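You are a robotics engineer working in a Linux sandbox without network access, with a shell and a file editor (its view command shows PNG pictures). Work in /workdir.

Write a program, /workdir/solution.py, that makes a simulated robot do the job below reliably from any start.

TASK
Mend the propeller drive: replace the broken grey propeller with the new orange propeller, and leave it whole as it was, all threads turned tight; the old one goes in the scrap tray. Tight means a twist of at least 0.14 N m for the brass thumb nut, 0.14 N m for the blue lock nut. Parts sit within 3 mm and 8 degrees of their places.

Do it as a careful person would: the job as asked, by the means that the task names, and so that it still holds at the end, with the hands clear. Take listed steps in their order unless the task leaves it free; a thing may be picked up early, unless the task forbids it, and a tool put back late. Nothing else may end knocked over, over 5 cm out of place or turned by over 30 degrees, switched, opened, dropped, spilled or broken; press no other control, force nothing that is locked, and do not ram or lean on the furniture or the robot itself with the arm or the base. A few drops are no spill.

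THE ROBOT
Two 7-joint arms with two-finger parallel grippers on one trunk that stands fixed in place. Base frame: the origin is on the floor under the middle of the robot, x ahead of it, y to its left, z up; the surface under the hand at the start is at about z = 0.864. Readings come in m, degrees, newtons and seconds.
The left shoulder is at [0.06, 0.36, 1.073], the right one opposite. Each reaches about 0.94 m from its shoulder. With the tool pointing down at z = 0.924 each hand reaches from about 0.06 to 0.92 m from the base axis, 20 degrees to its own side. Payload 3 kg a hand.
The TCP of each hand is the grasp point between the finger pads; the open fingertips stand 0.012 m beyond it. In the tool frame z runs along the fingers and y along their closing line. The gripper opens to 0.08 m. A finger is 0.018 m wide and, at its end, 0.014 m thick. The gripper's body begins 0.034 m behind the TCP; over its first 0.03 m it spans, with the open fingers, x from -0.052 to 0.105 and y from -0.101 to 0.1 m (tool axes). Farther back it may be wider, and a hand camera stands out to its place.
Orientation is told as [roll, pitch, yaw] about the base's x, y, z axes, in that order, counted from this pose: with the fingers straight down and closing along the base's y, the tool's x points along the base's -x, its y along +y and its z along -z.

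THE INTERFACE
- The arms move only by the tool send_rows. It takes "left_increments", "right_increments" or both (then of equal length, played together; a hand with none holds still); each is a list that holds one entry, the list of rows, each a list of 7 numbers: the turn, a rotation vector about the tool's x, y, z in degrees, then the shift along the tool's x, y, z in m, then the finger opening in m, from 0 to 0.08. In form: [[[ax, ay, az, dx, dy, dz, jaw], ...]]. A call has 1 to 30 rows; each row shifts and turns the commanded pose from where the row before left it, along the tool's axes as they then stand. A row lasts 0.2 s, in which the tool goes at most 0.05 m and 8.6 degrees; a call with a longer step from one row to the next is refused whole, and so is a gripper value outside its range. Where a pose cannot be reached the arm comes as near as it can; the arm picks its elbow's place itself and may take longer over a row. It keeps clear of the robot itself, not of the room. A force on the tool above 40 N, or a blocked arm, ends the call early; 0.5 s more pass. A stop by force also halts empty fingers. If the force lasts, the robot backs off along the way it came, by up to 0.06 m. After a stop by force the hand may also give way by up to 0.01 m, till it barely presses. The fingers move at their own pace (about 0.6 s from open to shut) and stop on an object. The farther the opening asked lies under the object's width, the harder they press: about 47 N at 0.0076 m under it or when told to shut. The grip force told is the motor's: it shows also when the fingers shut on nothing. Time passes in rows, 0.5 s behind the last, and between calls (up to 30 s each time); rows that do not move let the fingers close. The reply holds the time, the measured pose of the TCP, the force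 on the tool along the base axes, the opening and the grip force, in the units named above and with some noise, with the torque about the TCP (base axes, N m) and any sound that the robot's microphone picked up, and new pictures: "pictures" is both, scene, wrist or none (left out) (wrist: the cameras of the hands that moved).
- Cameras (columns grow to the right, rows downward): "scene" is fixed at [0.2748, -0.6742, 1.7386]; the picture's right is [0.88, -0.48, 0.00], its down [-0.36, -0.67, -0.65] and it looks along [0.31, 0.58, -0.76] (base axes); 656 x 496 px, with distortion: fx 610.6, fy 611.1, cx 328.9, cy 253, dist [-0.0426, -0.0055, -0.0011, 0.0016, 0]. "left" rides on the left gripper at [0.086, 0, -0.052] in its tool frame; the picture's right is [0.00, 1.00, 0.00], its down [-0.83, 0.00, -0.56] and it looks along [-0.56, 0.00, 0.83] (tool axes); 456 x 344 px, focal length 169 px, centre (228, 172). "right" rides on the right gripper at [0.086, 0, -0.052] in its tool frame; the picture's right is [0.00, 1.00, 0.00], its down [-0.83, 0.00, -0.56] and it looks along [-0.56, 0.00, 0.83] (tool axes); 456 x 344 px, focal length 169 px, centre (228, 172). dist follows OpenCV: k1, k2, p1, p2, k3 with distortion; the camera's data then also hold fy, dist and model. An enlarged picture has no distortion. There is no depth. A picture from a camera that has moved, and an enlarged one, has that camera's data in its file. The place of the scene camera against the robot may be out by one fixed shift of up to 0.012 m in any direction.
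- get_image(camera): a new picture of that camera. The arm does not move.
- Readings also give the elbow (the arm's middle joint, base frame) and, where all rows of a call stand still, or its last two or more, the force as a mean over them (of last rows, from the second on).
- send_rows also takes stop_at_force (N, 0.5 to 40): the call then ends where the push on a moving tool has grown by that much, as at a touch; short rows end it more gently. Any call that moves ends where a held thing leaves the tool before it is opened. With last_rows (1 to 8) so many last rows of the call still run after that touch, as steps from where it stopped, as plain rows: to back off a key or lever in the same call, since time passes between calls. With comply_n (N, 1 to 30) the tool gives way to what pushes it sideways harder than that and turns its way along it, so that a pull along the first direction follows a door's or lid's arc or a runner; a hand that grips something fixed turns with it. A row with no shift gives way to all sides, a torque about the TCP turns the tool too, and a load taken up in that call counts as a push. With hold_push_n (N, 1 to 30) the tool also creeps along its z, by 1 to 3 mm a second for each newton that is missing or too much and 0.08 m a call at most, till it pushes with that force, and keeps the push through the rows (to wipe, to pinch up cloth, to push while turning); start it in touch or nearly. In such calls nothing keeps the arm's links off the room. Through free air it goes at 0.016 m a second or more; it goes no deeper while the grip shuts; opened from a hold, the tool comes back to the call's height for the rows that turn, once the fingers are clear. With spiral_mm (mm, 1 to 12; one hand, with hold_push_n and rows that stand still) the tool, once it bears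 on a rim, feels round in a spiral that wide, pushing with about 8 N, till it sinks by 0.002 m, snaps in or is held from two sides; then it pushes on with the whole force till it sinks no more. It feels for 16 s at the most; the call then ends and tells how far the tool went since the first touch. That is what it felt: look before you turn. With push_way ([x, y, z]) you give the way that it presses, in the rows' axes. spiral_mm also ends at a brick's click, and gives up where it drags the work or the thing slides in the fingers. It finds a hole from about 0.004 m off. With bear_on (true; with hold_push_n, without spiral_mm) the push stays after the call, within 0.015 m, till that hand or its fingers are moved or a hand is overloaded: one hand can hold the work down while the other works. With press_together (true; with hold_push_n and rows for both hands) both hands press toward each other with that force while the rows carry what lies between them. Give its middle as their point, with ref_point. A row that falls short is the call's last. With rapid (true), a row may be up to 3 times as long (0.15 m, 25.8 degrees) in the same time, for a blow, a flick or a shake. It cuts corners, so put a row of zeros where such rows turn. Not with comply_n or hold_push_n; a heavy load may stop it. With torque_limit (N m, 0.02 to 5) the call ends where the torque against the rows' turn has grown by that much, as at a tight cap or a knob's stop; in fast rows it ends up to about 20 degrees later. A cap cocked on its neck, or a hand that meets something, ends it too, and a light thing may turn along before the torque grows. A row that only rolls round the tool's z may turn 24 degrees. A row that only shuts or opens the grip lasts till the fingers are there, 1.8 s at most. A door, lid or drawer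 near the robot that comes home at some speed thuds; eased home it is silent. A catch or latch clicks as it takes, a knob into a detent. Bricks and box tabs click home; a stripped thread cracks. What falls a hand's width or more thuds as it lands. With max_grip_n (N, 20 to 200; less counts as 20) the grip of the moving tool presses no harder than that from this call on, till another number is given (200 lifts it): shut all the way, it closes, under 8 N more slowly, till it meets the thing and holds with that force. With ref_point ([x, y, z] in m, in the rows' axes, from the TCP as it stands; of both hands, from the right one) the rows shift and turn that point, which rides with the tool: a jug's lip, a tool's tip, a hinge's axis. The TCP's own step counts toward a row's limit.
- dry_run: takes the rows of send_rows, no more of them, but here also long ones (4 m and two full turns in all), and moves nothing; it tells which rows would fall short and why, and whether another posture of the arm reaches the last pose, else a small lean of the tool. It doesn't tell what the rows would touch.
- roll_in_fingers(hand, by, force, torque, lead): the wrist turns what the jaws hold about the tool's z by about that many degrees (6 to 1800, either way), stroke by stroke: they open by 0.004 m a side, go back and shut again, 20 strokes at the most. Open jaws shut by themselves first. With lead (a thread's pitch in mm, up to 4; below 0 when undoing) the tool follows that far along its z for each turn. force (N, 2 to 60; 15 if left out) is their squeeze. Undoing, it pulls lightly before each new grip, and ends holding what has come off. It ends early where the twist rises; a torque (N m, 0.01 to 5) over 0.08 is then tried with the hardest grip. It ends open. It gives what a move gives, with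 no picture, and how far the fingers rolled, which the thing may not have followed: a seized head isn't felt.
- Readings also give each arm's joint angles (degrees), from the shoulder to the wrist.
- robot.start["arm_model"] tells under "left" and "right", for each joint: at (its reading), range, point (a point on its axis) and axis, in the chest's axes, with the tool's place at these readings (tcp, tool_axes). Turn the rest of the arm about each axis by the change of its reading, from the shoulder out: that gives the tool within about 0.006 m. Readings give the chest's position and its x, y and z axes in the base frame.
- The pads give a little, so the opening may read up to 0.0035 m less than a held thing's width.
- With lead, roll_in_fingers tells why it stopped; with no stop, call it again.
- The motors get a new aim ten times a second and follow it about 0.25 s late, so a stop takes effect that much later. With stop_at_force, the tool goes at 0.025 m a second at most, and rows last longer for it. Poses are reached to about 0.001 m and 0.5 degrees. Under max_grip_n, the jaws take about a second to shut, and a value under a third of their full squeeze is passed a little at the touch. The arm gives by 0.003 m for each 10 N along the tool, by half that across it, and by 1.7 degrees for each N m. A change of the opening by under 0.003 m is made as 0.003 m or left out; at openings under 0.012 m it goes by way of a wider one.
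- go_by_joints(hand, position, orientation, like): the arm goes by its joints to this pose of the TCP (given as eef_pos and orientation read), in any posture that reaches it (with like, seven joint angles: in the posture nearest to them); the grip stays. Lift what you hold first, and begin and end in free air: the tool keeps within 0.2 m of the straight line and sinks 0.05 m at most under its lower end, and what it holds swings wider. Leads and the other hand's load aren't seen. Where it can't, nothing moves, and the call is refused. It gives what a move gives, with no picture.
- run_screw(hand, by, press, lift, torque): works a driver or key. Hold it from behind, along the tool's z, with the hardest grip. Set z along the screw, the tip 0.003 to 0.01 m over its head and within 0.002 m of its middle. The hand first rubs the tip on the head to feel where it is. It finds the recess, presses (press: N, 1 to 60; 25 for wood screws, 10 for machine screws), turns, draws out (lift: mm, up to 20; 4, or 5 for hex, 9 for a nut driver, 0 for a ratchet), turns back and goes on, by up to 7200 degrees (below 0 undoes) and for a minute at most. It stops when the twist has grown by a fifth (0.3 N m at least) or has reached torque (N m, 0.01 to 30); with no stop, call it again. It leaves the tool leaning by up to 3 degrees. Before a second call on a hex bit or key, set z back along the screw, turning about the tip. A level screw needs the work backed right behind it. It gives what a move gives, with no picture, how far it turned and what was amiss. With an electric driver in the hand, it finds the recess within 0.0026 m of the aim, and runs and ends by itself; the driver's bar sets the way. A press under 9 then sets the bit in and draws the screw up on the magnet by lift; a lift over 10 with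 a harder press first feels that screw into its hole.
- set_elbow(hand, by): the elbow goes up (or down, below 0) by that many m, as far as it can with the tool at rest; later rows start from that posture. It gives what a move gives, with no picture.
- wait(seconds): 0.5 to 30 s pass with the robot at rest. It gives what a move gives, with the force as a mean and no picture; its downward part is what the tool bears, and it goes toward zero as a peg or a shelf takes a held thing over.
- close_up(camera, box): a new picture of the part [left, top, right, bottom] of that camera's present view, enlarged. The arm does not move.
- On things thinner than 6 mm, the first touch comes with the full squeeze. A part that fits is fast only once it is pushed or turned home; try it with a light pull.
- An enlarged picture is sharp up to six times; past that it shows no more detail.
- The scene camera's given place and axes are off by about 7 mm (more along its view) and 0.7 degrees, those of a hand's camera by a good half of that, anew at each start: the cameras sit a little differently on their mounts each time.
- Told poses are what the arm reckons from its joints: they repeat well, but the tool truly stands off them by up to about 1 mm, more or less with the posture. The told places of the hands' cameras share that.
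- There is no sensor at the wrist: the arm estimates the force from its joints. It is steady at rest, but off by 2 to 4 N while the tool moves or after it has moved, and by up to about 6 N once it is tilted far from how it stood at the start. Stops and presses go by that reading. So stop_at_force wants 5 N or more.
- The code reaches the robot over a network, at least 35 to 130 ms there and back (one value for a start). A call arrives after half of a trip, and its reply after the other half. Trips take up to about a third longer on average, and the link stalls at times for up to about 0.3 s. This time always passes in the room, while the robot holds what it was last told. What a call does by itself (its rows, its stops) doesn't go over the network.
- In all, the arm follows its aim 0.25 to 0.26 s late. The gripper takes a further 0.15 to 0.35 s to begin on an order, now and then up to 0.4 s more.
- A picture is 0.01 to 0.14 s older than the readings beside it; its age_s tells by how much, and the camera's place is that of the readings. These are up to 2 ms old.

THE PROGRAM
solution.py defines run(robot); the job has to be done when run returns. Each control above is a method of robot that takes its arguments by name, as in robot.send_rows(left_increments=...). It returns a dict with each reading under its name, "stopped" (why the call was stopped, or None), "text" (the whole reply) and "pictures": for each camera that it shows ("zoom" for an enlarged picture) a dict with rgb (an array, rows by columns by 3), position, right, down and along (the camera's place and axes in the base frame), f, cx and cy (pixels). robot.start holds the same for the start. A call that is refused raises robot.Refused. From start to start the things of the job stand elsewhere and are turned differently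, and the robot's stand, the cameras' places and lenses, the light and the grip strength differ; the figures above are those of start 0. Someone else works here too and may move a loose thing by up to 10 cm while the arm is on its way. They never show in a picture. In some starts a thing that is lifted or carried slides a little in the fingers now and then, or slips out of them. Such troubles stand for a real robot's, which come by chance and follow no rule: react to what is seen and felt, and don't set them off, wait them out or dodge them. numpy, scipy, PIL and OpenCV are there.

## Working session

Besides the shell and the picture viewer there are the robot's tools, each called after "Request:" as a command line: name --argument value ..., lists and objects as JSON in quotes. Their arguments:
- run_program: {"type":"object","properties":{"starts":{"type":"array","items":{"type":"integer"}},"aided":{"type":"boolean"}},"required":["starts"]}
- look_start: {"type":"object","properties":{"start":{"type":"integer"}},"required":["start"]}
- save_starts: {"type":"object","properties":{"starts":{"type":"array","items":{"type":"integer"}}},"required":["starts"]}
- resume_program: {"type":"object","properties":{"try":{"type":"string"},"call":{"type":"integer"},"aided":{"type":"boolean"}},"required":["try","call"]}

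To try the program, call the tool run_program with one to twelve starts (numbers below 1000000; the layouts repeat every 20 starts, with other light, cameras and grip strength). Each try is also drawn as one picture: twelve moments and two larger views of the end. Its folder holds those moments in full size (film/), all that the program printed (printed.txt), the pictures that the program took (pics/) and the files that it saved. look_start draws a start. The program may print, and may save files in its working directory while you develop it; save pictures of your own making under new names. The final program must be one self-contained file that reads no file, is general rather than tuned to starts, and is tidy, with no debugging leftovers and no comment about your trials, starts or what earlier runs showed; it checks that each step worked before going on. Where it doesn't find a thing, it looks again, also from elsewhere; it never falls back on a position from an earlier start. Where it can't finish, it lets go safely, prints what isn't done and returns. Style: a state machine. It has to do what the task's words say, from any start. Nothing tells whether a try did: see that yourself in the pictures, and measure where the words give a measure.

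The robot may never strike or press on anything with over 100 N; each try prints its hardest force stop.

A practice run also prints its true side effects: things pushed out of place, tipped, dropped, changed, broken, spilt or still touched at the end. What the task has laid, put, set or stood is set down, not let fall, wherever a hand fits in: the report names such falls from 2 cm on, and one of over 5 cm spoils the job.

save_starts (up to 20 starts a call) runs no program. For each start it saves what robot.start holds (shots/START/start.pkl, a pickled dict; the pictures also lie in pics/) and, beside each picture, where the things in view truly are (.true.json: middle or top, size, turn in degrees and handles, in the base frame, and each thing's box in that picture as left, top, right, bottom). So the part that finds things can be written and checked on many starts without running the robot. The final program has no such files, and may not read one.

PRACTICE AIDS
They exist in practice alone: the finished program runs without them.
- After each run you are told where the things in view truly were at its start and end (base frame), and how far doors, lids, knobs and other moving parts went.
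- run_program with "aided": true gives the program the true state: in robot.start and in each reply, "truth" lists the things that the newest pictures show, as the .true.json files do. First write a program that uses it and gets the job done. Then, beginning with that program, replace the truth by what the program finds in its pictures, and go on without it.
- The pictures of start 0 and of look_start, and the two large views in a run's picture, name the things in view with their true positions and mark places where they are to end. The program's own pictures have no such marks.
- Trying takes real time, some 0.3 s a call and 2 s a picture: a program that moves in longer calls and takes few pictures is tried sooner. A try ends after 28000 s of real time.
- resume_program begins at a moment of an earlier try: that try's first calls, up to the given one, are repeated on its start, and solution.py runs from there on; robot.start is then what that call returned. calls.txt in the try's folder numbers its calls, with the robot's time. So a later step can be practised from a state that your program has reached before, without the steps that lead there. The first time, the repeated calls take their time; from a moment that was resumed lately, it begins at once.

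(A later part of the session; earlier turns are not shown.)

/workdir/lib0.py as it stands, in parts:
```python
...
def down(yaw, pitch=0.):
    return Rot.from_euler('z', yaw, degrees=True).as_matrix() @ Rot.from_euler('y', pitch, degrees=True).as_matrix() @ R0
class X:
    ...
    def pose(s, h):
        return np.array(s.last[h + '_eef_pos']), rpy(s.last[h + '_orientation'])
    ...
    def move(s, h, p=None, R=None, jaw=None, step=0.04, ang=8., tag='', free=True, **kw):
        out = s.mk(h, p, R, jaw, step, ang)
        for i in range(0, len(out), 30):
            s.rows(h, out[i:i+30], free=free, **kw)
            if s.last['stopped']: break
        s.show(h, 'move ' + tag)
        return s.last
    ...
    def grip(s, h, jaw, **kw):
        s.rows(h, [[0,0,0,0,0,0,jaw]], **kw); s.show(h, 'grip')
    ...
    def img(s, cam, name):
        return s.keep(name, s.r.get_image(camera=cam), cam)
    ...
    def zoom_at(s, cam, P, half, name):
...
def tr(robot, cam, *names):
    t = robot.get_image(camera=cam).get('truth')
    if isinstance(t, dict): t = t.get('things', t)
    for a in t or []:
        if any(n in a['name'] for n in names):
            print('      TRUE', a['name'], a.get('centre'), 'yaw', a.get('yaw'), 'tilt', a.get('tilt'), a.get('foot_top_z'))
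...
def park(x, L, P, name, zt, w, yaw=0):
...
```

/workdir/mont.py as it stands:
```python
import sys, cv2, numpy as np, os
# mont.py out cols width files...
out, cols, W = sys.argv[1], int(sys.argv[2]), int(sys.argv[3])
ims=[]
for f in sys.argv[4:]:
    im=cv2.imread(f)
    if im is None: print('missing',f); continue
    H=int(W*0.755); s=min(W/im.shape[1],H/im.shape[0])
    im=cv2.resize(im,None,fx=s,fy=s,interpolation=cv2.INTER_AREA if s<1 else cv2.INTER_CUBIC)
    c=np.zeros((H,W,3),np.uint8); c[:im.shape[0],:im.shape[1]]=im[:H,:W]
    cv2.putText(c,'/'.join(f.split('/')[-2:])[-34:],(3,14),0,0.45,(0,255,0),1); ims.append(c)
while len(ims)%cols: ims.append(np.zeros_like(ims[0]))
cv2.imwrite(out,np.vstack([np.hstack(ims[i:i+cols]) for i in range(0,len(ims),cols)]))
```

Request:
run_program --starts '[0]' --aided true

```text
start 0: the program ran to its end; ended at 193 s after 104 calls; force stops 0; side effects: none; picture: runs/011_start0/film.png
truly, at the start (base frame, m): new orange propeller middle [0.63, -0.28, 0.89], turned -90.0 degrees; spinner cone middle [0.675, 0.02, 1.013], turned -90.0 degrees; broken grey propeller middle [0.675, 0.038, 0.982], turned -90.0 degrees; scrap tray top [0.645, 0.36, 0.868], turned -90.0 degrees; propeller leaflet middle [0.784, -0.334, 0.997], turned -93.0 degrees; scrap tray middle [0.645, 0.36, 0.875], turned -90.0 degrees
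truly, at the end (base frame, m): new orange propeller middle [0.63, -0.28, 0.89], turned -90.0 degrees; propeller washer middle [0.675, 0.02, 0.991], turned -90.0 degrees; brass thumb nut middle [0.781, 0.33, 0.869], turned -153.0 degrees; blue lock nut middle [0.78, 0.41, 0.869], turned -153.0 degrees; spinner cone middle [0.781, 0.56, 0.901], turned -90.0 degrees; broken grey propeller middle [0.675, 0.038, 0.982], turned -90.0 degrees; upper right workbench drawer middle [0.732, -0.119, 0.72], slid to 0.0 (shut 0.0, open 0.3); propeller leaflet middle [0.784, -0.334, 0.997], turned -93.0 degrees; scrap tray middle [0.645, 0.36, 0.875], turned -90.0 degrees
truly, parts that move: upper right workbench drawer slides from 0 (shut) to 300 (open) mm: 0 at the start, 0 to 0 on the way, 0 at the end; lower right workbench drawer slides from 0 (shut) to 300 (open) mm: 0 at the start, 0 to 0 on the way, 0 at the end; upper left workbench drawer slides from 0 (shut) to 300 (open) mm: 0 at the start, 0 to 0 on the way, 0 at the end; lower left workbench drawer slides from 0 (shut) to 300 (open) mm: 0 at the start, 0 to 0 on the way, 0 at the end
t 116.7 l [0.6757, 0.0196, 1.06] [0.2, -0.2, 0.2] F [0.9, -2.0, 0.0] T -0.03 w 0.0399 g 0.0 J7 31.6
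move  t 118.0 l [0.6756, 0.0195, 1.006] [0.0, -0.2, 0.1] F [1.0, -1.0, 0.8] T -0.11 w 0.0399 g 0.1 J7 31.7
undo0 t 124.2 l [0.6748, 0.0188, 1.0069] [0.1, 0.1, 82.0] F [-1.1, -2.6, -2.4] T -0.21 w 0.0254 g 47.2 J7 109.2
   pull 0.0 [-0.3, -3.7, -5.7]
undo1 t 132.9 l [0.6748, 0.0194, 1.0082] [0.1, 0.0, 82.5] F [1.4, -0.8, 0.2] T -0.15 w 0.026 g 46.4 J7 109.8
   pull 0.0 [1.4, -1.4, -6.9]
undo2 t 141.6 l [0.6749, 0.0191, 1.0098] [0.1, 0.1, 82.4] F [-3.4, -2.5, 1.5] T -0.05 w 0.0255 g 47.3 J7 109.4
   pull 0.0 [0.3, -4.9, -4.1]
undo3 t 150.2 l [0.675, 0.0191, 1.0109] [0.0, 0.1, 82.3] F [-0.9, -2.8, -1.1] T 0.04 w 0.0259 g 46.8 J7 109.5
   pull 0.0 [-0.7, -4.2, -4.6]
undo4 t 158.9 l [0.6749, 0.0196, 1.0123] [0.0, -0.1, 82.4] F [-3.0, 0.7, 0.9] T -0.14 w 0.0259 g 47.3 J7 109.4
   pull 0.0001 [0.8, -1.3, -7.2]
undo5 t 167.7 l [0.675, 0.0199, 1.0131] [0.1, 0.1, 82.4] F [-1.6, 0.7, 0.0] T -0.22 w 0.0254 g 47.2 J7 109.6
   pull 0.0 [-2.6, 0.7, -3.7]
undo6 t 176.3 l [0.6754, 0.0193, 1.0148] [0.0, 0.1, 82.0] F [-0.4, -0.5, 1.5] T -0.14 w 0.0259 g 47.1 J7 109.0
   pull 0.0033 [0.3, -0.1, 0.0]
      TRUE brass thumb nut [0.675, 0.02, 1.006] yaw -71.0 tilt 0 [1.001, 1.012]
move  t 179.0 l [0.6751, 0.02, 1.0559] [0.0, 0.1, 81.8] F [-0.1, -1.5, -0.3] T -0.11 w 0.0256 g 46.5 J7 109.0
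move  t 181.8 l [0.7605, 0.1193, 1.0571] [-0.1, -0.1, 0.5] F [0.8, -2.0, 0.8] T -0.15 w 0.0256 g 46.9 J7 20.5
move  t 183.6 l [0.7798, 0.3293, 0.9615] [-0.1, -0.1, 0.0] F [0.7, -1.7, 1.1] T -0.05 w 0.0256 g 46.6 J7 2.5
move  t 184.9 l [0.7802, 0.3295, 0.8882] [-0.1, -0.1, 0.0] F [1.0, -1.3, 0.3] T -0.17 w 0.0256 g 47.0 J7 2.6
move  t 187.0 l [0.7804, 0.3295, 0.8814] [-0.1, 0.0, 0.0] F [1.1, -0.7, 0.6] T -0.09 w 0.0256 g 46.7 J7 2.6
     ["stopped in row 7 (left hand): the force on the tool changed by as much as was asked; the commanded pose now lies on the row's line, as far along as the tool got"]
grip t 188.0 l [0.7803, 0.3295, 0.8813] [-0.1, 0.0, 0.0] F [1.1, -0.8, 0.4] T -0.1 w 0.0396 g 0.0 J7 2.6
move  t 189.4 l [0.7798, 0.3294, 0.9599] [-0.1, -0.1, 0.0] F [-0.2, -1.1, 0.9] T -0.03 w 0.0396 g 0.1 J7 2.6
      TRUE brass thumb nut [0.781, 0.33, 0.869] yaw -153.0 tilt 0 [0.864, 0.875]
move  t 190.8 l [0.7797, 0.33, 1.0595] [0.2, 0.1, 0.0] F [0.0, -2.5, -0.5] T -0.11 w 0.0396 g 0.2 J7 2.6
move  t 193.2 l [0.6745, 0.0206, 1.0592] [0.3, 0.1, 0.1] F [0.8, -2.5, 1.3] T -0.13 w 0.0396 g 0.0 J7 31.2
```

```bash
cd /workdir; cut -c1-170 runs/011_start0/printed.txt
```

```text
move  t 2.1 r [0.5011, -0.3493, 1.2505] [-0.1, -0.1, 0.0] F [-1.8, 0.2, 0.3] T 0.06 w 0.08 g 0.1 J7 1.7
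move  t 3.9 l [0.6997, 0.36, 1.2002] [-0.1, 0.1, 0.0] F [-1.5, -1.9, 1.2] T -0.26 w 0.08 g 0.1 J7 0.1
move  t 6.4 l [0.6742, 0.0198, 1.199] [0.1, 0.0, 0.1] F [1.1, -0.8, -1.1] T -0.3 w 0.08 g 0.0 J7 31.4
move  t 7.8 l [0.6753, 0.0201, 1.0998] [0.0, 0.0, 0.0] F [2.0, -2.1, 0.9] T -0.11 w 0.08 g 0.0 J7 31.6
move  t 13.0 l [0.6749, 0.0201, 1.026] [-0.1, 0.1, -89.9] F [1.2, -1.1, 2.3] T -0.06 w 0.08 g 0.0 J7 -54.6
move  t 15.1 l [0.6753, 0.02, 1.0161] [-0.2, 0.0, -89.9] F [2.1, -1.8, 3.7] T -0.09 w 0.08 g 0.0 J7 -54.5
     ["stopped in row 8 (left hand): the force on the tool changed by as much as was asked; the commanded pose now lies on the row's line, as far along as the tool got"]
grip t 16.8 l [0.6749, 0.02, 1.0162] [-0.1, -0.2, -89.9] F [2.0, -1.9, 3.4] T -0.13 w 0.054 g 46.6 J7 -54.5
move  t 18.9 l [0.675, 0.0202, 1.0298] [0.2, -0.2, -89.9] F [2.3, -2.1, -0.3] T -0.2 w 0.054 g 46.7 J7 -54.6
     ['heard: pop']
move  t 20.7 l [0.6752, 0.0204, 1.08] [0.2, -0.2, -90.0] F [0.9, -1.3, 0.1] T -0.02 w 0.054 g 46.6 J7 -55.3
move  t 22.1 l [0.76, 0.1202, 1.0793] [-0.1, 0.0, -90.1] F [0.5, -1.8, 0.9] T 0.05 w 0.054 g 47.4 J7 -66.1
move  t 25.2 l [0.7809, 0.561, 0.9614] [0.0, 0.2, -90.1] F [2.0, -1.7, 0.1] T -0.03 w 0.0537 g 45.1 J7 -101.7
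move  t 26.4 l [0.7808, 0.5605, 0.9136] [0.1, 0.3, -90.1] F [1.1, -0.3, 1.2] T -0.29 w 0.0537 g 45.1 J7 -101.3
move  t 28.4 l [0.7806, 0.5604, 0.9057] [0.0, 0.2, -90.1] F [1.1, -0.1, 1.9] T -0.31 w 0.0537 g 45.5 J7 -101.3
     ["stopped in row 7 (left hand): the force on the tool changed by as much as was asked; the commanded pose now lies on the row's line, as far along as the tool got"]
grip t 29.7 l [0.7806, 0.5604, 0.9056] [0.0, 0.3, -90.1] F [1.1, -0.2, 1.5] T -0.3 w 0.0798 g 0.1 J7 -101.3
move  t 30.9 l [0.7805, 0.5598, 0.9594] [0.0, -0.2, -90.1] F [1.2, -0.5, -1.0] T -0.01 w 0.0798 g 0.0 J7 -101.8
move  t 34.0 l [0.7799, 0.5597, 1.0804] [0.3, 0.0, 0.4] F [1.5, -2.9, 0.2] T -0.1 w 0.0798 g 0.1 J7 -15.8
move  t 37.4 l [0.6737, 0.0201, 1.0604] [0.0, -0.2, -0.1] F [1.2, -0.7, -0.5] T -0.18 w 0.0362 g 0.1 J7 31.4
move  t 38.6 l [0.6738, 0.0198, 1.018] [-0.1, -0.2, -0.2] F [0.4, -0.6, 2.2] T -0.25 w 0.0362 g 0.0 J7 31.5
undo0 t 45.0 l [0.6751, 0.0199, 1.019] [-0.1, 0.0, 81.9] F [-0.5, -1.4, 0.0] T -0.19 w 0.0226 g 46.7 J7 109.4
   pull 0.0 [-0.2, -2.0, -7.3]
undo1 t 53.6 l [0.6751, 0.0204, 1.0202] [-0.2, 0.0, 81.9] F [1.8, 0.0, -0.1] T 0.0 w 0.0229 g 47.5 J7 109.5
   pull 0.0 [3.0, 0.0, -4.0]
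undo2 t 62.3 l [0.6751, 0.02, 1.0217] [-0.1, 0.0, 82.1] F [2.0, -2.2, 0.5] T 0.0 w 0.0226 g 46.6 J7 109.7
   pull 0.0 [1.8, -2.1, -6.1]
undo3 t 71.2 l [0.6752, 0.0203, 1.0229] [-0.2, 0.0, 81.9] F [1.4, -0.9, 0.7] T -0.1 w 0.0226 g 47.1 J7 109.6
   pull 0.0 [2.6, -1.2, -4.0]
undo4 t 80.5 l [0.6751, 0.0199, 1.0241] [0.0, 0.0, 81.8] F [1.7, -2.0, -0.5] T -0.18 w 0.0228 g 46.6 J7 109.2
   pull 0.0 [1.4, -1.9, -7.8]
undo5 t 90.0 l [0.6749, 0.0201, 1.0266] [-0.2, 0.1, 81.9] F [0.1, -2.3, 1.0] T -0.22 w 0.0224 g 46.7 J7 109.5
   pull 0.0 [0.5, -2.7, -5.3]
undo6 t 98.7 l [0.6748, 0.0198, 1.0268] [-0.1, 0.1, 82.1] F [0.6, -1.4, -0.5] T -0.1 w 0.0229 g 47.7 J7 109.5
   pull 0.0033 [0.4, -2.0, -1.1]
      TRUE blue lock nut [0.675, 0.019, 1.021] yaw -71.0 tilt 0 [1.015, 1.027]
move  t 101.3 l [0.6749, 0.0195, 1.0565] [-0.1, 0.1, 82.0] F [0.6, -0.6, -0.5] T 0.0 w 0.0229 g 47.1 J7 109.4
move  t 104.0 l [0.7596, 0.1202, 1.0564] [-0.3, 0.1, 0.4] F [1.3, -2.4, 1.0] T -0.22 w 0.0229 g 47.0 J7 20.4
move  t 106.2 l [0.7802, 0.4093, 0.9617] [-0.3, 0.0, -0.1] F [0.6, -1.3, 0.8] T -0.12 w 0.0229 g 47.2 J7 -4.4
move  t 107.6 l [0.7807, 0.4102, 0.8889] [-0.1, -0.2, -0.1] F [1.0, -2.2, 1.4] T 0.02 w 0.0229 g 47.2 J7 -4.2
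move  t 109.9 l [0.7809, 0.41, 0.8787] [-0.1, -0.1, -0.1] F [0.5, -2.8, 1.9] T -0.06 w 0.0229 g 47.1 J7 -4.2
     ["stopped in row 8 (left hand): the force on the tool changed by as much as was asked; the commanded pose now lies on the row's line, as far along as the tool got"]
grip t 110.9 l [0.7809, 0.41, 0.8787] [-0.1, -0.1, -0.1] F [0.5, -2.7, 1.7] T -0.05 w 0.0399 g 0.1 J7 -4.2
move  t 112.5 l [0.7791, 0.4099, 0.9603] [0.2, 0.2, -0.1] F [0.7, -0.9, 0.3] T -0.21 w 0.0399 g 0.0 J7 -4.0
      TRUE blue lock nut [0.78, 0.41, 0.869] yaw -153.0 tilt 0 [0.864, 0.875]
move  t 113.9 l [0.7795, 0.4098, 1.0597] [0.1, 0.2, -0.1] F [0.4, -1.1, -0.9] T -0.11 w 0.0399 g 0.1 J7 -4.0
move  t 116.7 l [0.6757, 0.0196, 1.06] [0.2, -0.2, 0.2] F [0.9, -2.0, 0.0] T -0.03 w 0.0399 g 0.0 J7 31.6
move  t 118.0 l [0.6756, 0.0195, 1.006] [0.0, -0.2, 0.1] F [1.0, -1.0, 0.8] T -0.11 w 0.0399 g 0.1 J7 31.7
undo0 t 124.2 l [0.6748, 0.0188, 1.0069] [0.1, 0.1, 82.0] F [-1.1, -2.6, -2.4] T -0.21 w 0.0254 g 47.2 J7 109.2
   pull 0.0 [-0.3, -3.7, -5.7]
undo1 t 132.9 l [0.6748, 0.0194, 1.0082] [0.1, 0.0, 82.5] F [1.4, -0.8, 0.2] T -0.15 w 0.026 g 46.4 J7 109.8
   pull 0.0 [1.4, -1.4, -6.9]
undo2 t 141.6 l [0.6749, 0.0191, 1.0098] [0.1, 0.1, 82.4] F [-3.4, -2.5, 1.5] T -0.05 w 0.0255 g 47.3 J7 109.4
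   pull 0.0 [0.3, -4.9, -4.1]
undo3 t 150.2 l [0.675, 0.0191, 1.0109] [0.0, 0.1, 82.3] F [-0.9, -2.8, -1.1] T 0.04 w 0.0259 g 46.8 J7 109.5
   pull 0.0 [-0.7, -4.2, -4.6]
undo4 t 158.9 l [0.6749, 0.0196, 1.0123] [0.0, -0.1, 82.4] F [-3.0, 0.7, 0.9] T -0.14 w 0.0259 g 47.3 J7 109.4
   pull 0.0001 [0.8, -1.3, -7.2]
undo5 t 167.7 l [0.675, 0.0199, 1.0131] [0.1, 0.1, 82.4] F [-1.6, 0.7, 0.0] T -0.22 w 0.0254 g 47.2 J7 109.6
   pull 0.0 [-2.6, 0.7, -3.7]
undo6 t 176.3 l [0.6754, 0.0193, 1.0148] [0.0, 0.1, 82.0] F [-0.4, -0.5, 1.5] T -0.14 w 0.0259 g 47.1 J7 109.0
   pull 0.0033 [0.3, -0.1, 0.0]
      TRUE brass thumb nut [0.675, 0.02, 1.006] yaw -71.0 tilt 0 [1.001, 1.012]
move  t 179.0 l [0.6751, 0.02, 1.0559] [0.0, 0.1, 81.8] F [-0.1, -1.5, -0.3] T -0.11 w 0.0256 g 46.5 J7 109.0
move  t 181.8 l [0.7605, 0.1193, 1.0571] [-0.1, -0.1, 0.5] F [0.8, -2.0, 0.8] T -0.15 w 0.0256 g 46.9 J7 20.5
move  t 183.6 l [0.7798, 0.3293, 0.9615] [-0.1, -0.1, 0.0] F [0.7, -1.7, 1.1] T -0.05 w 0.0256 g 46.6 J7 2.5
move  t 184.9 l [0.7802, 0.3295, 0.8882] [-0.1, -0.1, 0.0] F [1.0, -1.3, 0.3] T -0.17 w 0.0256 g 47.0 J7 2.6
move  t 187.0 l [0.7804, 0.3295, 0.8814] [-0.1, 0.0, 0.0] F [1.1, -0.7, 0.6] T -0.09 w 0.0256 g 46.7 J7 2.6
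     ["stopped in row 7 (left hand): the force on the tool changed by as much as was asked; the commanded pose now lies on the row's line, as far along as the tool got"]
grip t 188.0 l [0.7803, 0.3295, 0.8813] [-0.1, 0.0, 0.0] F [1.1, -0.8, 0.4] T -0.1 w 0.0396 g 0.0 J7 2.6
move  t 189.4 l [0.7798, 0.3294, 0.9599] [-0.1, -0.1, 0.0] F [-0.2, -1.1, 0.9] T -0.03 w 0.0396 g 0.1 J7 2.6
      TRUE brass thumb nut [0.781, 0.33, 0.869] yaw -153.0 tilt 0 [0.864, 0.875]
move  t 190.8 l [0.7797, 0.33, 1.0595] [0.2, 0.1, 0.0] F [0.0, -2.5, -0.5] T -0.11 w 0.0396 g 0.2 J7 2.6
move  t 193.2 l [0.6745, 0.0206, 1.0592] [0.3, 0.1, 0.1] F [0.8, -2.5, 1.3] T -0.13 w 0.0396 g 0.0 J7 31.2
```

```bash
cd /workdir; tail -2 runs/011_start0/calls.txt; python3 mont.py tmp/m.png 4 456 runs/011_start0/{survey1,survey0,cone_y0,cone_y180,cone_y90,cone_held0,cone_held00,cone_held1,cone_parked,cone_parkedz,blue_held0,blue_held1,blue_parked,blue_parkedz,brass_held0,brass_held1,brass_parked,brass_parkedz,washer_on}.png
```

```text
103 193.2 s send_rows
104 193.3 s close_up
```

View /workdir/tmp/m.png

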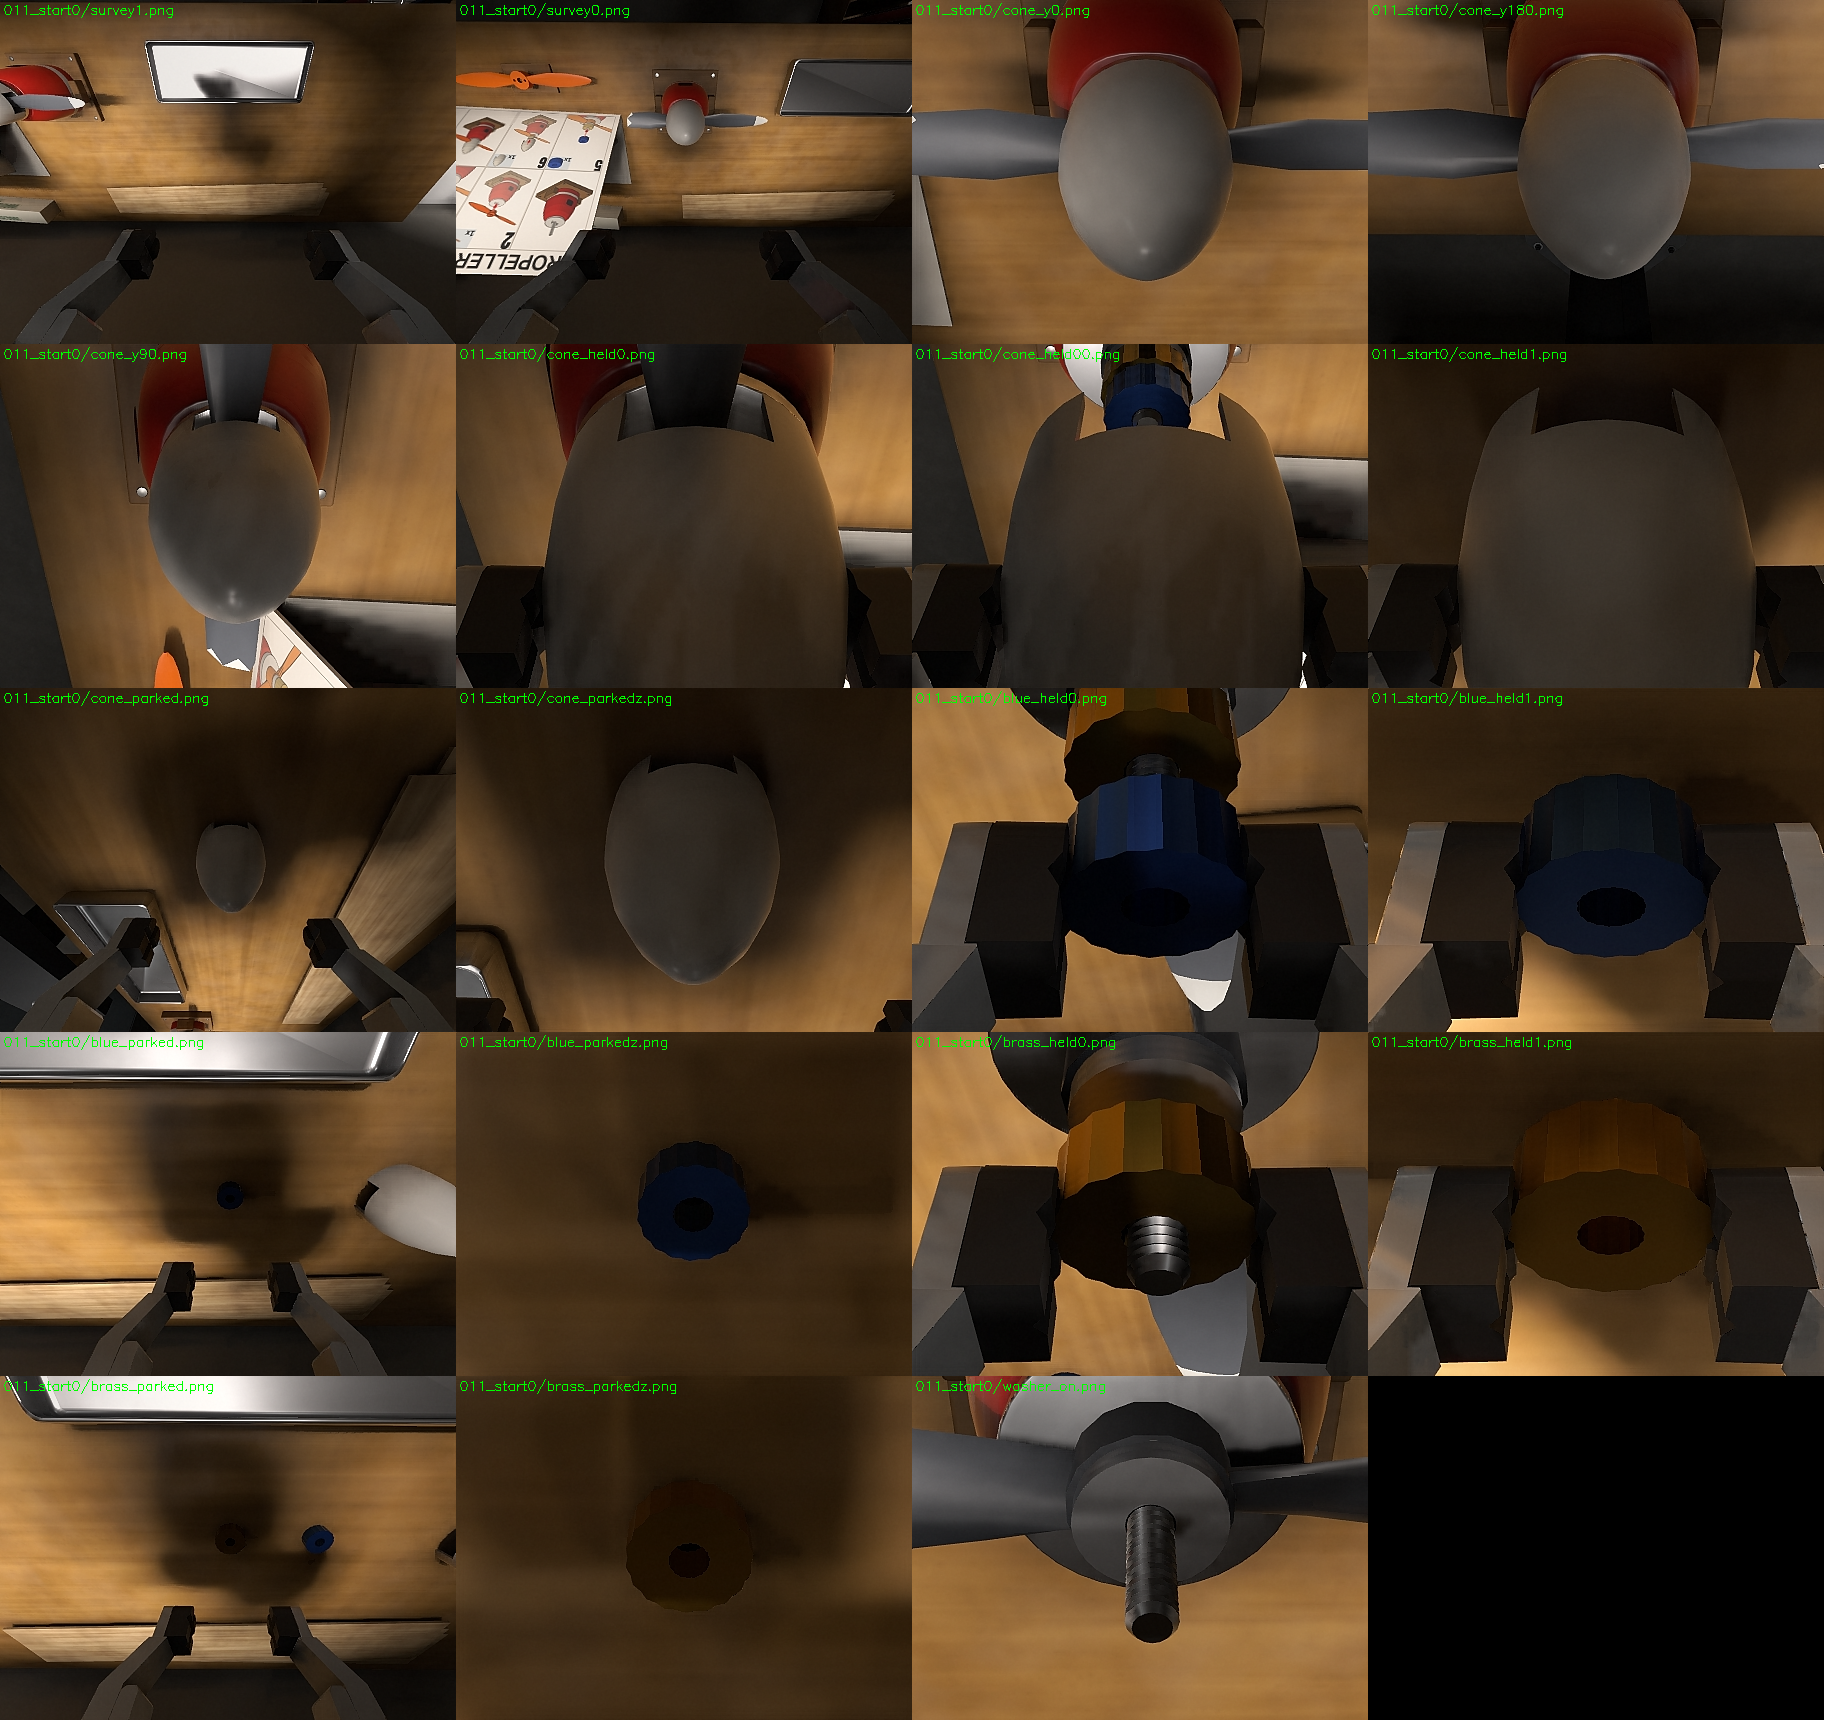

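```bash
cd /workdir; cat > e1.py <<'EOF'
def run(robot):
    x = X(robot); L = 'left'; Rr = 'right'
    D = np.array([0.675, 0.02, 0.])
    x.move(L, D + [0, 0, 1.06], down(-90))
    x.move(L, D + [0, 0, 1.0012], down(-90), step=0.01)
    x.grip(L, 0)
    x.zoom_at(L, x.pose(L)[0] - [0, 0, 0.008], 0.025, 'washer_held0')
    x.move(L, D + [0, 0, 1.05], step=0.005)
    tr(robot, L, 'washer', 'grey')
    x.zoom_at(L, x.pose(L)[0] - [0, 0, 0.008], 0.025, 'washer_held00')
    park(x, L, [0.78, 0.25], 'washer', 0.8775, 0.04)
    x.move(L, [0.70, 0.36, 1.12], down(0)); x.img(L, 'parts'); x.zoom_at(L, [0.78, 0.33, 0.87], 0.09, 'partsz')
    x.move(L, D + [0, 0, 1.06], down(-90), jaw=0.044)
    x.zoom_at(L, D + [0, 0, 1.0], 0.03, 'hub_on')
    x.move(L, D + [0, 0, 0.990], down(-90), step=0.01)
    x.grip(L, 0)
    x.zoom_at(L, x.pose(L)[0] - [0, 0, 0.008], 0.025, 'old_held0')
    x.move(L, D + [0, 0, 1.05], step=0.005)
    tr(robot, L, 'grey')
    x.move(L, [0.645, 0.342, 1.0]); x.img(L, 'over_tray')
    x.move(L, [0.645, 0.342, 0.90], step=0.02)
    x.move(L, [0.645, 0.342, 0.87], step=0.002, stop_at_force=5, free=False)
    x.grip(L, 0.042)
    x.move(L, [0.645, 0.342, 1.05], step=0.02); x.img(L, 'in_tray')
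    tr(robot, L, 'grey')
    x.move(L, [0.60, 0.40, 1.15], down(0))
    x.move(Rr, D + [0, 0, 1.15], down(0), jaw=0.03)
    x.move(Rr, D + [0, 0, 1.06], down(0))
    x.zoom_at(Rr, D + [0, 0, 1.0], 0.03, 'shaft0')
    x.move(Rr, D + [0, 0, 1.06], down(90))
    x.zoom_at(Rr, D + [0, 0, 1.0], 0.03, 'shaft90')
    x.move(Rr, D + [0.001, 0.001, 1.015], down(90), step=0.01)
    x.grip(Rr, 0); x.grip(Rr, 0.02)
    x.move(Rr, D + [0.001, 0.001, 1.015], down(0), step=0.01)
    x.grip(Rr, 0); x.grip(Rr, 0.02)
    x.move(Rr, D + [0, 0, 1.10], down(0))
    N = np.array([0.63, -0.28, 0])
    x.move(Rr, N + [-0.03, 0, 1.10], down(0), jaw=0.044); x.img(Rr, 'new0')
    x.move(Rr, N + [0, 0, 1.0], down(90)); x.img(Rr, 'new90'); x.zoom_at(Rr, N + [0, 0, 0.89], 0.03, 'new90z')
    x.move(Rr, N + [0, 0, 0.93], down(90), step=0.02); x.zoom_at(Rr, N + [0, 0, 0.89], 0.03, 'new90z2')
    x.move(Rr, N + [0, 0, 0.898], down(90), step=0.004, stop_at_force=5)
    x.zoom_at('scene', N + [0.05, 0, 0.92], 0.1, 'new_scene')
    x.grip(Rr, 0)
    x.zoom_at(Rr, x.pose(Rr)[0] - [0, 0, 0.008], 0.025, 'new_held0')
    x.move(Rr, N + [0, 0, 0.93], step=0.005)
    x.img(Rr, 'new_held1')
    tr(robot, Rr, 'orange', 'leaflet')
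EOF
cat lib0.py e1.py > solution.py
```

```text
(no output)
```

Request:
resume_program --try "011_start0" --call 103 --aided true

```text
start 0: the program ran to its end; ended at 272 s after 64 calls; force stops 0; side effects: new propeller is still touched; picture: runs/012_start0/film.png
truly, at the start (base frame, m): new orange propeller middle [0.63, -0.28, 0.89], turned -90.0 degrees; spinner cone middle [0.675, 0.02, 1.013], turned -90.0 degrees; broken grey propeller middle [0.675, 0.038, 0.982], turned -90.0 degrees; scrap tray top [0.645, 0.36, 0.868], turned -90.0 degrees; propeller leaflet middle [0.784, -0.334, 0.997], turned -93.0 degrees; scrap tray middle [0.645, 0.36, 0.875], turned -90.0 degrees
truly, at the end (base frame, m): new orange propeller middle [0.63, -0.28, 0.922], turned -90.0 degrees; propeller washer middle [0.779, 0.249, 0.866], turned 0.0 degrees; brass thumb nut middle [0.781, 0.33, 0.869], turned -153.0 degrees; blue lock nut middle [0.78, 0.41, 0.869], turned -153.0 degrees; spinner cone middle [0.781, 0.56, 0.901], turned -90.0 degrees; broken grey propeller middle [0.644, 0.36, 0.874], turned -90.0 degrees; scrap tray top [0.645, 0.36, 0.868], turned -90.0 degrees; propeller leaflet middle [0.784, -0.334, 0.997], turned -93.0 degrees; upper right workbench drawer middle [0.732, -0.119, 0.72], slid to 0.0 (shut 0.0, open 0.3); scrap tray middle [0.645, 0.36, 0.875], turned -90.0 degrees; lower right workbench drawer middle [0.732, -0.119, 0.626], slid to 0.0 (shut 0.0, open 0.3); waxed paper carton middle [0.99, -0.33, 0.889], turned -96.0 degrees
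truly, parts that move: upper right workbench drawer slides from 0 (shut) to 300 (open) mm: 0 at the start, 0 to 0 on the way, 0 at the end; lower right workbench drawer slides from 0 (shut) to 300 (open) mm: 0 at the start, 0 to 0 on the way, 0 at the end; upper left workbench drawer slides from 0 (shut) to 300 (open) mm: 0 at the start, 0 to 0 on the way, 0 at the end; lower left workbench drawer slides from 0 (shut) to 300 (open) mm: 0 at the start, 0 to 0 on the way, 0 at the end; vice jaw slides from 0 (shut) to 80 (open) mm: 0 at the start, 0 to 0 on the way, 0 at the end
7.1 J7 -84.5
     ["stopped in row 12 (left hand): the force on the tool changed by as much as was asked; the commanded pose now lies on the row's line, as far along as the tool got"]
grip t 234.9 l [0.6442, 0.3421, 0.881] [0.1, 0.1, -90.1] F [1.3, -0.8, 0.9] T -0.07 w 0.0423 g 0.0 J7 -84.5
move  t 237.3 l [0.6446, 0.3423, 1.0503] [0.1, 0.1, -90.1] F [0.9, -2.0, -0.1] T -0.16 w 0.0423 g 0.0 J7 -87.2
      TRUE broken grey propeller [0.644, 0.36, 0.874] yaw -90.0 tilt 0 [0.868, 0.88]
move  t 240.4 l [0.5998, 0.3999, 1.1497] [0.0, 0.1, 0.2] F [1.3, -1.4, -0.1] T -0.13 w 0.0423 g 0.0 J7 -4.3
move  t 243.2 r [0.6754, 0.0183, 1.1503] [0.0, 0.0, 0.0] F [-1.6, -0.2, 0.8] T -0.1 w 0.0301 g 0.0 J7 35.2
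move  t 245.2 r [0.6743, 0.0201, 1.0601] [0.1, -0.1, 0.1] F [-1.2, -0.3, 1.2] T 0.03 w 0.0301 g 0.1 J7 35.8
move  t 248.2 r [0.6739, 0.0197, 1.0604] [-0.2, 0.0, 89.9] F [-0.7, -0.3, 0.5] T -0.05 w 0.0301 g 0.1 J7 -50.2
move  t 249.9 r [0.6752, 0.021, 1.0158] [-0.1, 0.0, 89.9] F [-0.5, 0.6, 1.3] T -0.01 w 0.0301 g 0.0 J7 -49.5
grip t 251.1 r [0.6749, 0.0212, 1.0152] [-0.1, 0.0, 89.9] F [-0.6, 1.0, 0.9] T -0.1 w 0.0074 g 46.7 J7 -49.5
grip t 252.1 r [0.6749, 0.0212, 1.0152] [-0.1, 0.0, 89.9] F [-0.1, 1.0, 0.9] T -0.09 w 0.0204 g 0.0 J7 -49.5
move  t 255.1 r [0.6748, 0.0208, 1.0162] [-0.2, 0.1, -0.3] F [-0.4, -0.7, 1.6] T 0.0 w 0.0204 g 0.0 J7 35.9
grip t 256.2 r [0.6751, 0.0201, 1.0158] [-0.1, 0.1, -0.2] F [-0.5, -1.5, 1.5] T -0.06 w 0.0075 g 47.3 J7 35.7
grip t 257.4 r [0.6751, 0.0202, 1.0158] [-0.1, 0.1, -0.2] F [0.1, 0.1, 1.5] T -0.05 w 0.0205 g 0.1 J7 35.7
move  t 258.6 r [0.6738, 0.0204, 1.1] [-0.1, 0.1, -0.2] F [-0.6, 0.7, 0.3] T 0.07 w 0.0205 g 0.2 J7 35.2
move  t 260.8 r [0.5993, -0.2807, 1.0998] [0.3, 0.0, -0.1] F [-2.1, 1.2, -0.4] T -0.17 w 0.0445 g 0.0 J7 8.1
move  t 263.9 r [0.6304, -0.2805, 1.0002] [0.3, 0.0, 90.4] F [-0.9, 0.4, 1.4] T 0.3 w 0.0445 g 0.0 J7 -81.6
move  t 265.5 r [0.6303, -0.2798, 0.9305] [0.3, 0.0, 90.1] F [-1.0, 0.4, 1.9] T 0.04 w 0.0445 g 0.2 J7 -80.7
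move  t 267.9 r [0.63, -0.2798, 0.8983] [0.3, 0.0, 90.1] F [-1.9, -0.7, 1.0] T 0.16 w 0.0445 g 0.0 J7 -80.3
grip t 270.0 r [0.63, -0.2798, 0.8983] [0.2, 0.0, 90.1] F [-1.3, -0.7, 0.6] T 0.17 w 0.0284 g 46.7 J7 -80.2
move  t 272.2 r [0.63, -0.2798, 0.9308] [0.2, 0.0, 90.1] F [-0.5, 0.3, -0.7] T -0.15 w 0.0284 g 47.1 J7 -80.6
      TRUE new orange propeller [0.63, -0.28, 0.922] yaw -90.0 tilt 0 [0.916, 0.928]
      TRUE propeller leaflet [0.784, -0.334, 0.997] yaw -93.0 tilt 0 [0.864, 1.129]
```

```bash
cd /workdir; cut -c1-150 runs/012_start0/printed.txt | head -34; tail -3 runs/012_start0/calls.txt; python3 mont.py tmp/m.png 4 456 runs/012_start0/{washer_held0,washer_held00,washer_parkedz,parts,partsz,hub_on,old_held0,over_tray,in_tray,shaft0,shaft90,new0,new90z,new_scene,new_held0,new_held1}.png
```

```text
move  t 196.2 l [0.6753, 0.0195, 1.0603] [0.1, 0.0, -90.3] F [0.9, -2.1, 0.0] T -0.18 w 0.0396 g 0.1 J7 -55.6
move  t 198.0 l [0.6749, 0.019, 1.0015] [0.2, 0.0, -90.1] F [0.5, -2.1, 0.9] T -0.11 w 0.0396 g 0.1 J7 -54.6
grip t 199.2 l [0.6749, 0.0192, 1.0013] [0.2, 0.0, -90.1] F [0.4, -2.2, 1.0] T -0.12 w 0.0257 g 47.0 J7 -54.7
move  t 201.8 l [0.6747, 0.0197, 1.0508] [0.2, 0.0, -90.1] F [1.3, -0.8, 0.2] T -0.21 w 0.0257 g 46.6 J7 -55.3
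      TRUE propeller washer [0.675, 0.02, 1.04] yaw -90.0 tilt 0 [1.037, 1.042]
      TRUE broken grey propeller [0.675, 0.038, 0.982] yaw -90.0 tilt 0 [0.976, 0.988]
move  t 205.0 l [0.7601, 0.1192, 1.0554] [-0.3, 0.2, -0.3] F [0.8, -1.9, -1.4] T -0.09 w 0.0257 g 46.8 J7 19.6
move  t 206.6 l [0.7797, 0.2489, 0.9603] [-0.2, 0.1, 0.0] F [0.3, -2.2, 1.3] T -0.09 w 0.0257 g 46.9 J7 9.3
move  t 208.0 l [0.7798, 0.2491, 0.8883] [-0.1, 0.1, 0.0] F [0.4, -0.3, -0.3] T -0.25 w 0.0257 g 47.0 J7 9.4
move  t 210.3 l [0.7799, 0.2489, 0.8776] [-0.1, 0.1, 0.0] F [1.4, -0.6, 1.2] T -0.01 w 0.0257 g 46.9 J7 9.4
     ["stopped in row 8 (left hand): the force on the tool changed by as much as was asked; the commanded pose now lies on the row's line, as far alon
grip t 211.5 l [0.7799, 0.2489, 0.8776] [-0.1, 0.1, 0.0] F [1.4, -0.5, 1.0] T -0.03 w 0.0397 g 0.0 J7 9.4
move  t 213.1 l [0.7798, 0.2501, 0.9593] [-0.1, 0.2, 0.0] F [0.1, -1.8, -0.1] T 0.01 w 0.0397 g 0.1 J7 9.3
      TRUE propeller washer [0.779, 0.249, 0.866] yaw 0.0 tilt 0 [0.864, 0.869]
move  t 214.5 l [0.7793, 0.2505, 1.0595] [-0.1, 0.1, 0.0] F [1.6, -1.1, 0.3] T -0.15 w 0.0397 g 0.0 J7 9.2
move  t 215.9 l [0.6993, 0.3596, 1.1199] [0.2, -0.2, 0.0] F [1.6, -1.3, 0.6] T -0.06 w 0.0397 g 0.0 J7 0.0
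move  t 219.3 l [0.6751, 0.0203, 1.0601] [0.2, -0.1, -90.1] F [0.2, -1.1, 0.8] T -0.11 w 0.0437 g 0.1 J7 -56.1
move  t 221.5 l [0.6752, 0.0198, 0.9891] [0.1, 0.1, -90.1] F [1.8, -1.9, 1.5] T -0.17 w 0.0437 g 0.1 J7 -55.1
grip t 223.0 l [0.6752, 0.0197, 0.989] [0.1, 0.1, -90.1] F [1.9, -1.8, 1.4] T -0.18 w 0.0284 g 47.3 J7 -55.1
move  t 226.3 l [0.6749, 0.0203, 1.0487] [0.1, 0.0, -90.1] F [1.5, -1.6, 0.4] T -0.23 w 0.0284 g 46.9 J7 -55.8
      TRUE broken grey propeller [0.675, 0.038, 1.042] yaw -90.0 tilt 0 [1.036, 1.048]
move  t 228.8 l [0.6438, 0.3419, 1.0003] [0.2, 0.0, -90.1] F [1.2, -2.9, -0.1] T -0.09 w 0.0284 g 47.0 J7 -86.7
move  t 230.6 l [0.644, 0.3425, 0.8989] [0.1, 0.1, -90.1] F [0.3, -1.4, 1.4] T -0.07 w 0.0284 g 47.4 J7 -84.9
move  t 233.6 l [0.6443, 0.3421, 0.8811] [0.1, 0.1, -90.1] F [1.5, -0.9, 1.1] T -0.08 w 0.0284 g 47.1 J7 -84.5
     ["stopped in row 12 (left hand): the force on the tool changed by as much as was asked; the commanded pose now lies on the row's line, as far alo
grip t 234.9 l [0.6442, 0.3421, 0.881] [0.1, 0.1, -90.1] F [1.3, -0.8, 0.9] T -0.07 w 0.0423 g 0.0 J7 -84.5
move  t 237.3 l [0.6446, 0.3423, 1.0503] [0.1, 0.1, -90.1] F [0.9, -2.0, -0.1] T -0.16 w 0.0423 g 0.0 J7 -87.2
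      TRUE broken grey propeller [0.644, 0.36, 0.874] yaw -90.0 tilt 0 [0.868, 0.88]
move  t 240.4 l [0.5998, 0.3999, 1.1497] [0.0, 0.1, 0.2] F [1.3, -1.4, -0.1] T -0.13 w 0.0423 g 0.0 J7 -4.3
move  t 243.2 r [0.6754, 0.0183, 1.1503] [0.0, 0.0, 0.0] F [-1.6, -0.2, 0.8] T -0.1 w 0.0301 g 0.0 J7 35.2
move  t 245.2 r [0.6743, 0.0201, 1.0601] [0.1, -0.1, 0.1] F [-1.2, -0.3, 1.2] T 0.03 w 0.0301 g 0.1 J7 35.8
move  t 248.2 r [0.6739, 0.0197, 1.0604] [-0.2, 0.0, 89.9] F [-0.7, -0.3, 0.5] T -0.05 w 0.0301 g 0.1 J7 -50.2
move  t 249.9 r [0.6752, 0.021, 1.0158] [-0.1, 0.0, 89.9] F [-0.5, 0.6, 1.3] T -0.01 w 0.0301 g 0.0 J7 -49.5
grip t 251.1 r [0.6749, 0.0212, 1.0152] [-0.1, 0.0, 89.9] F [-0.6, 1.0, 0.9] T -0.1 w 0.0074 g 46.7 J7 -49.5
165 272.2 s send_rows
166 272.3 s get_image
167 272.4 s get_image
```

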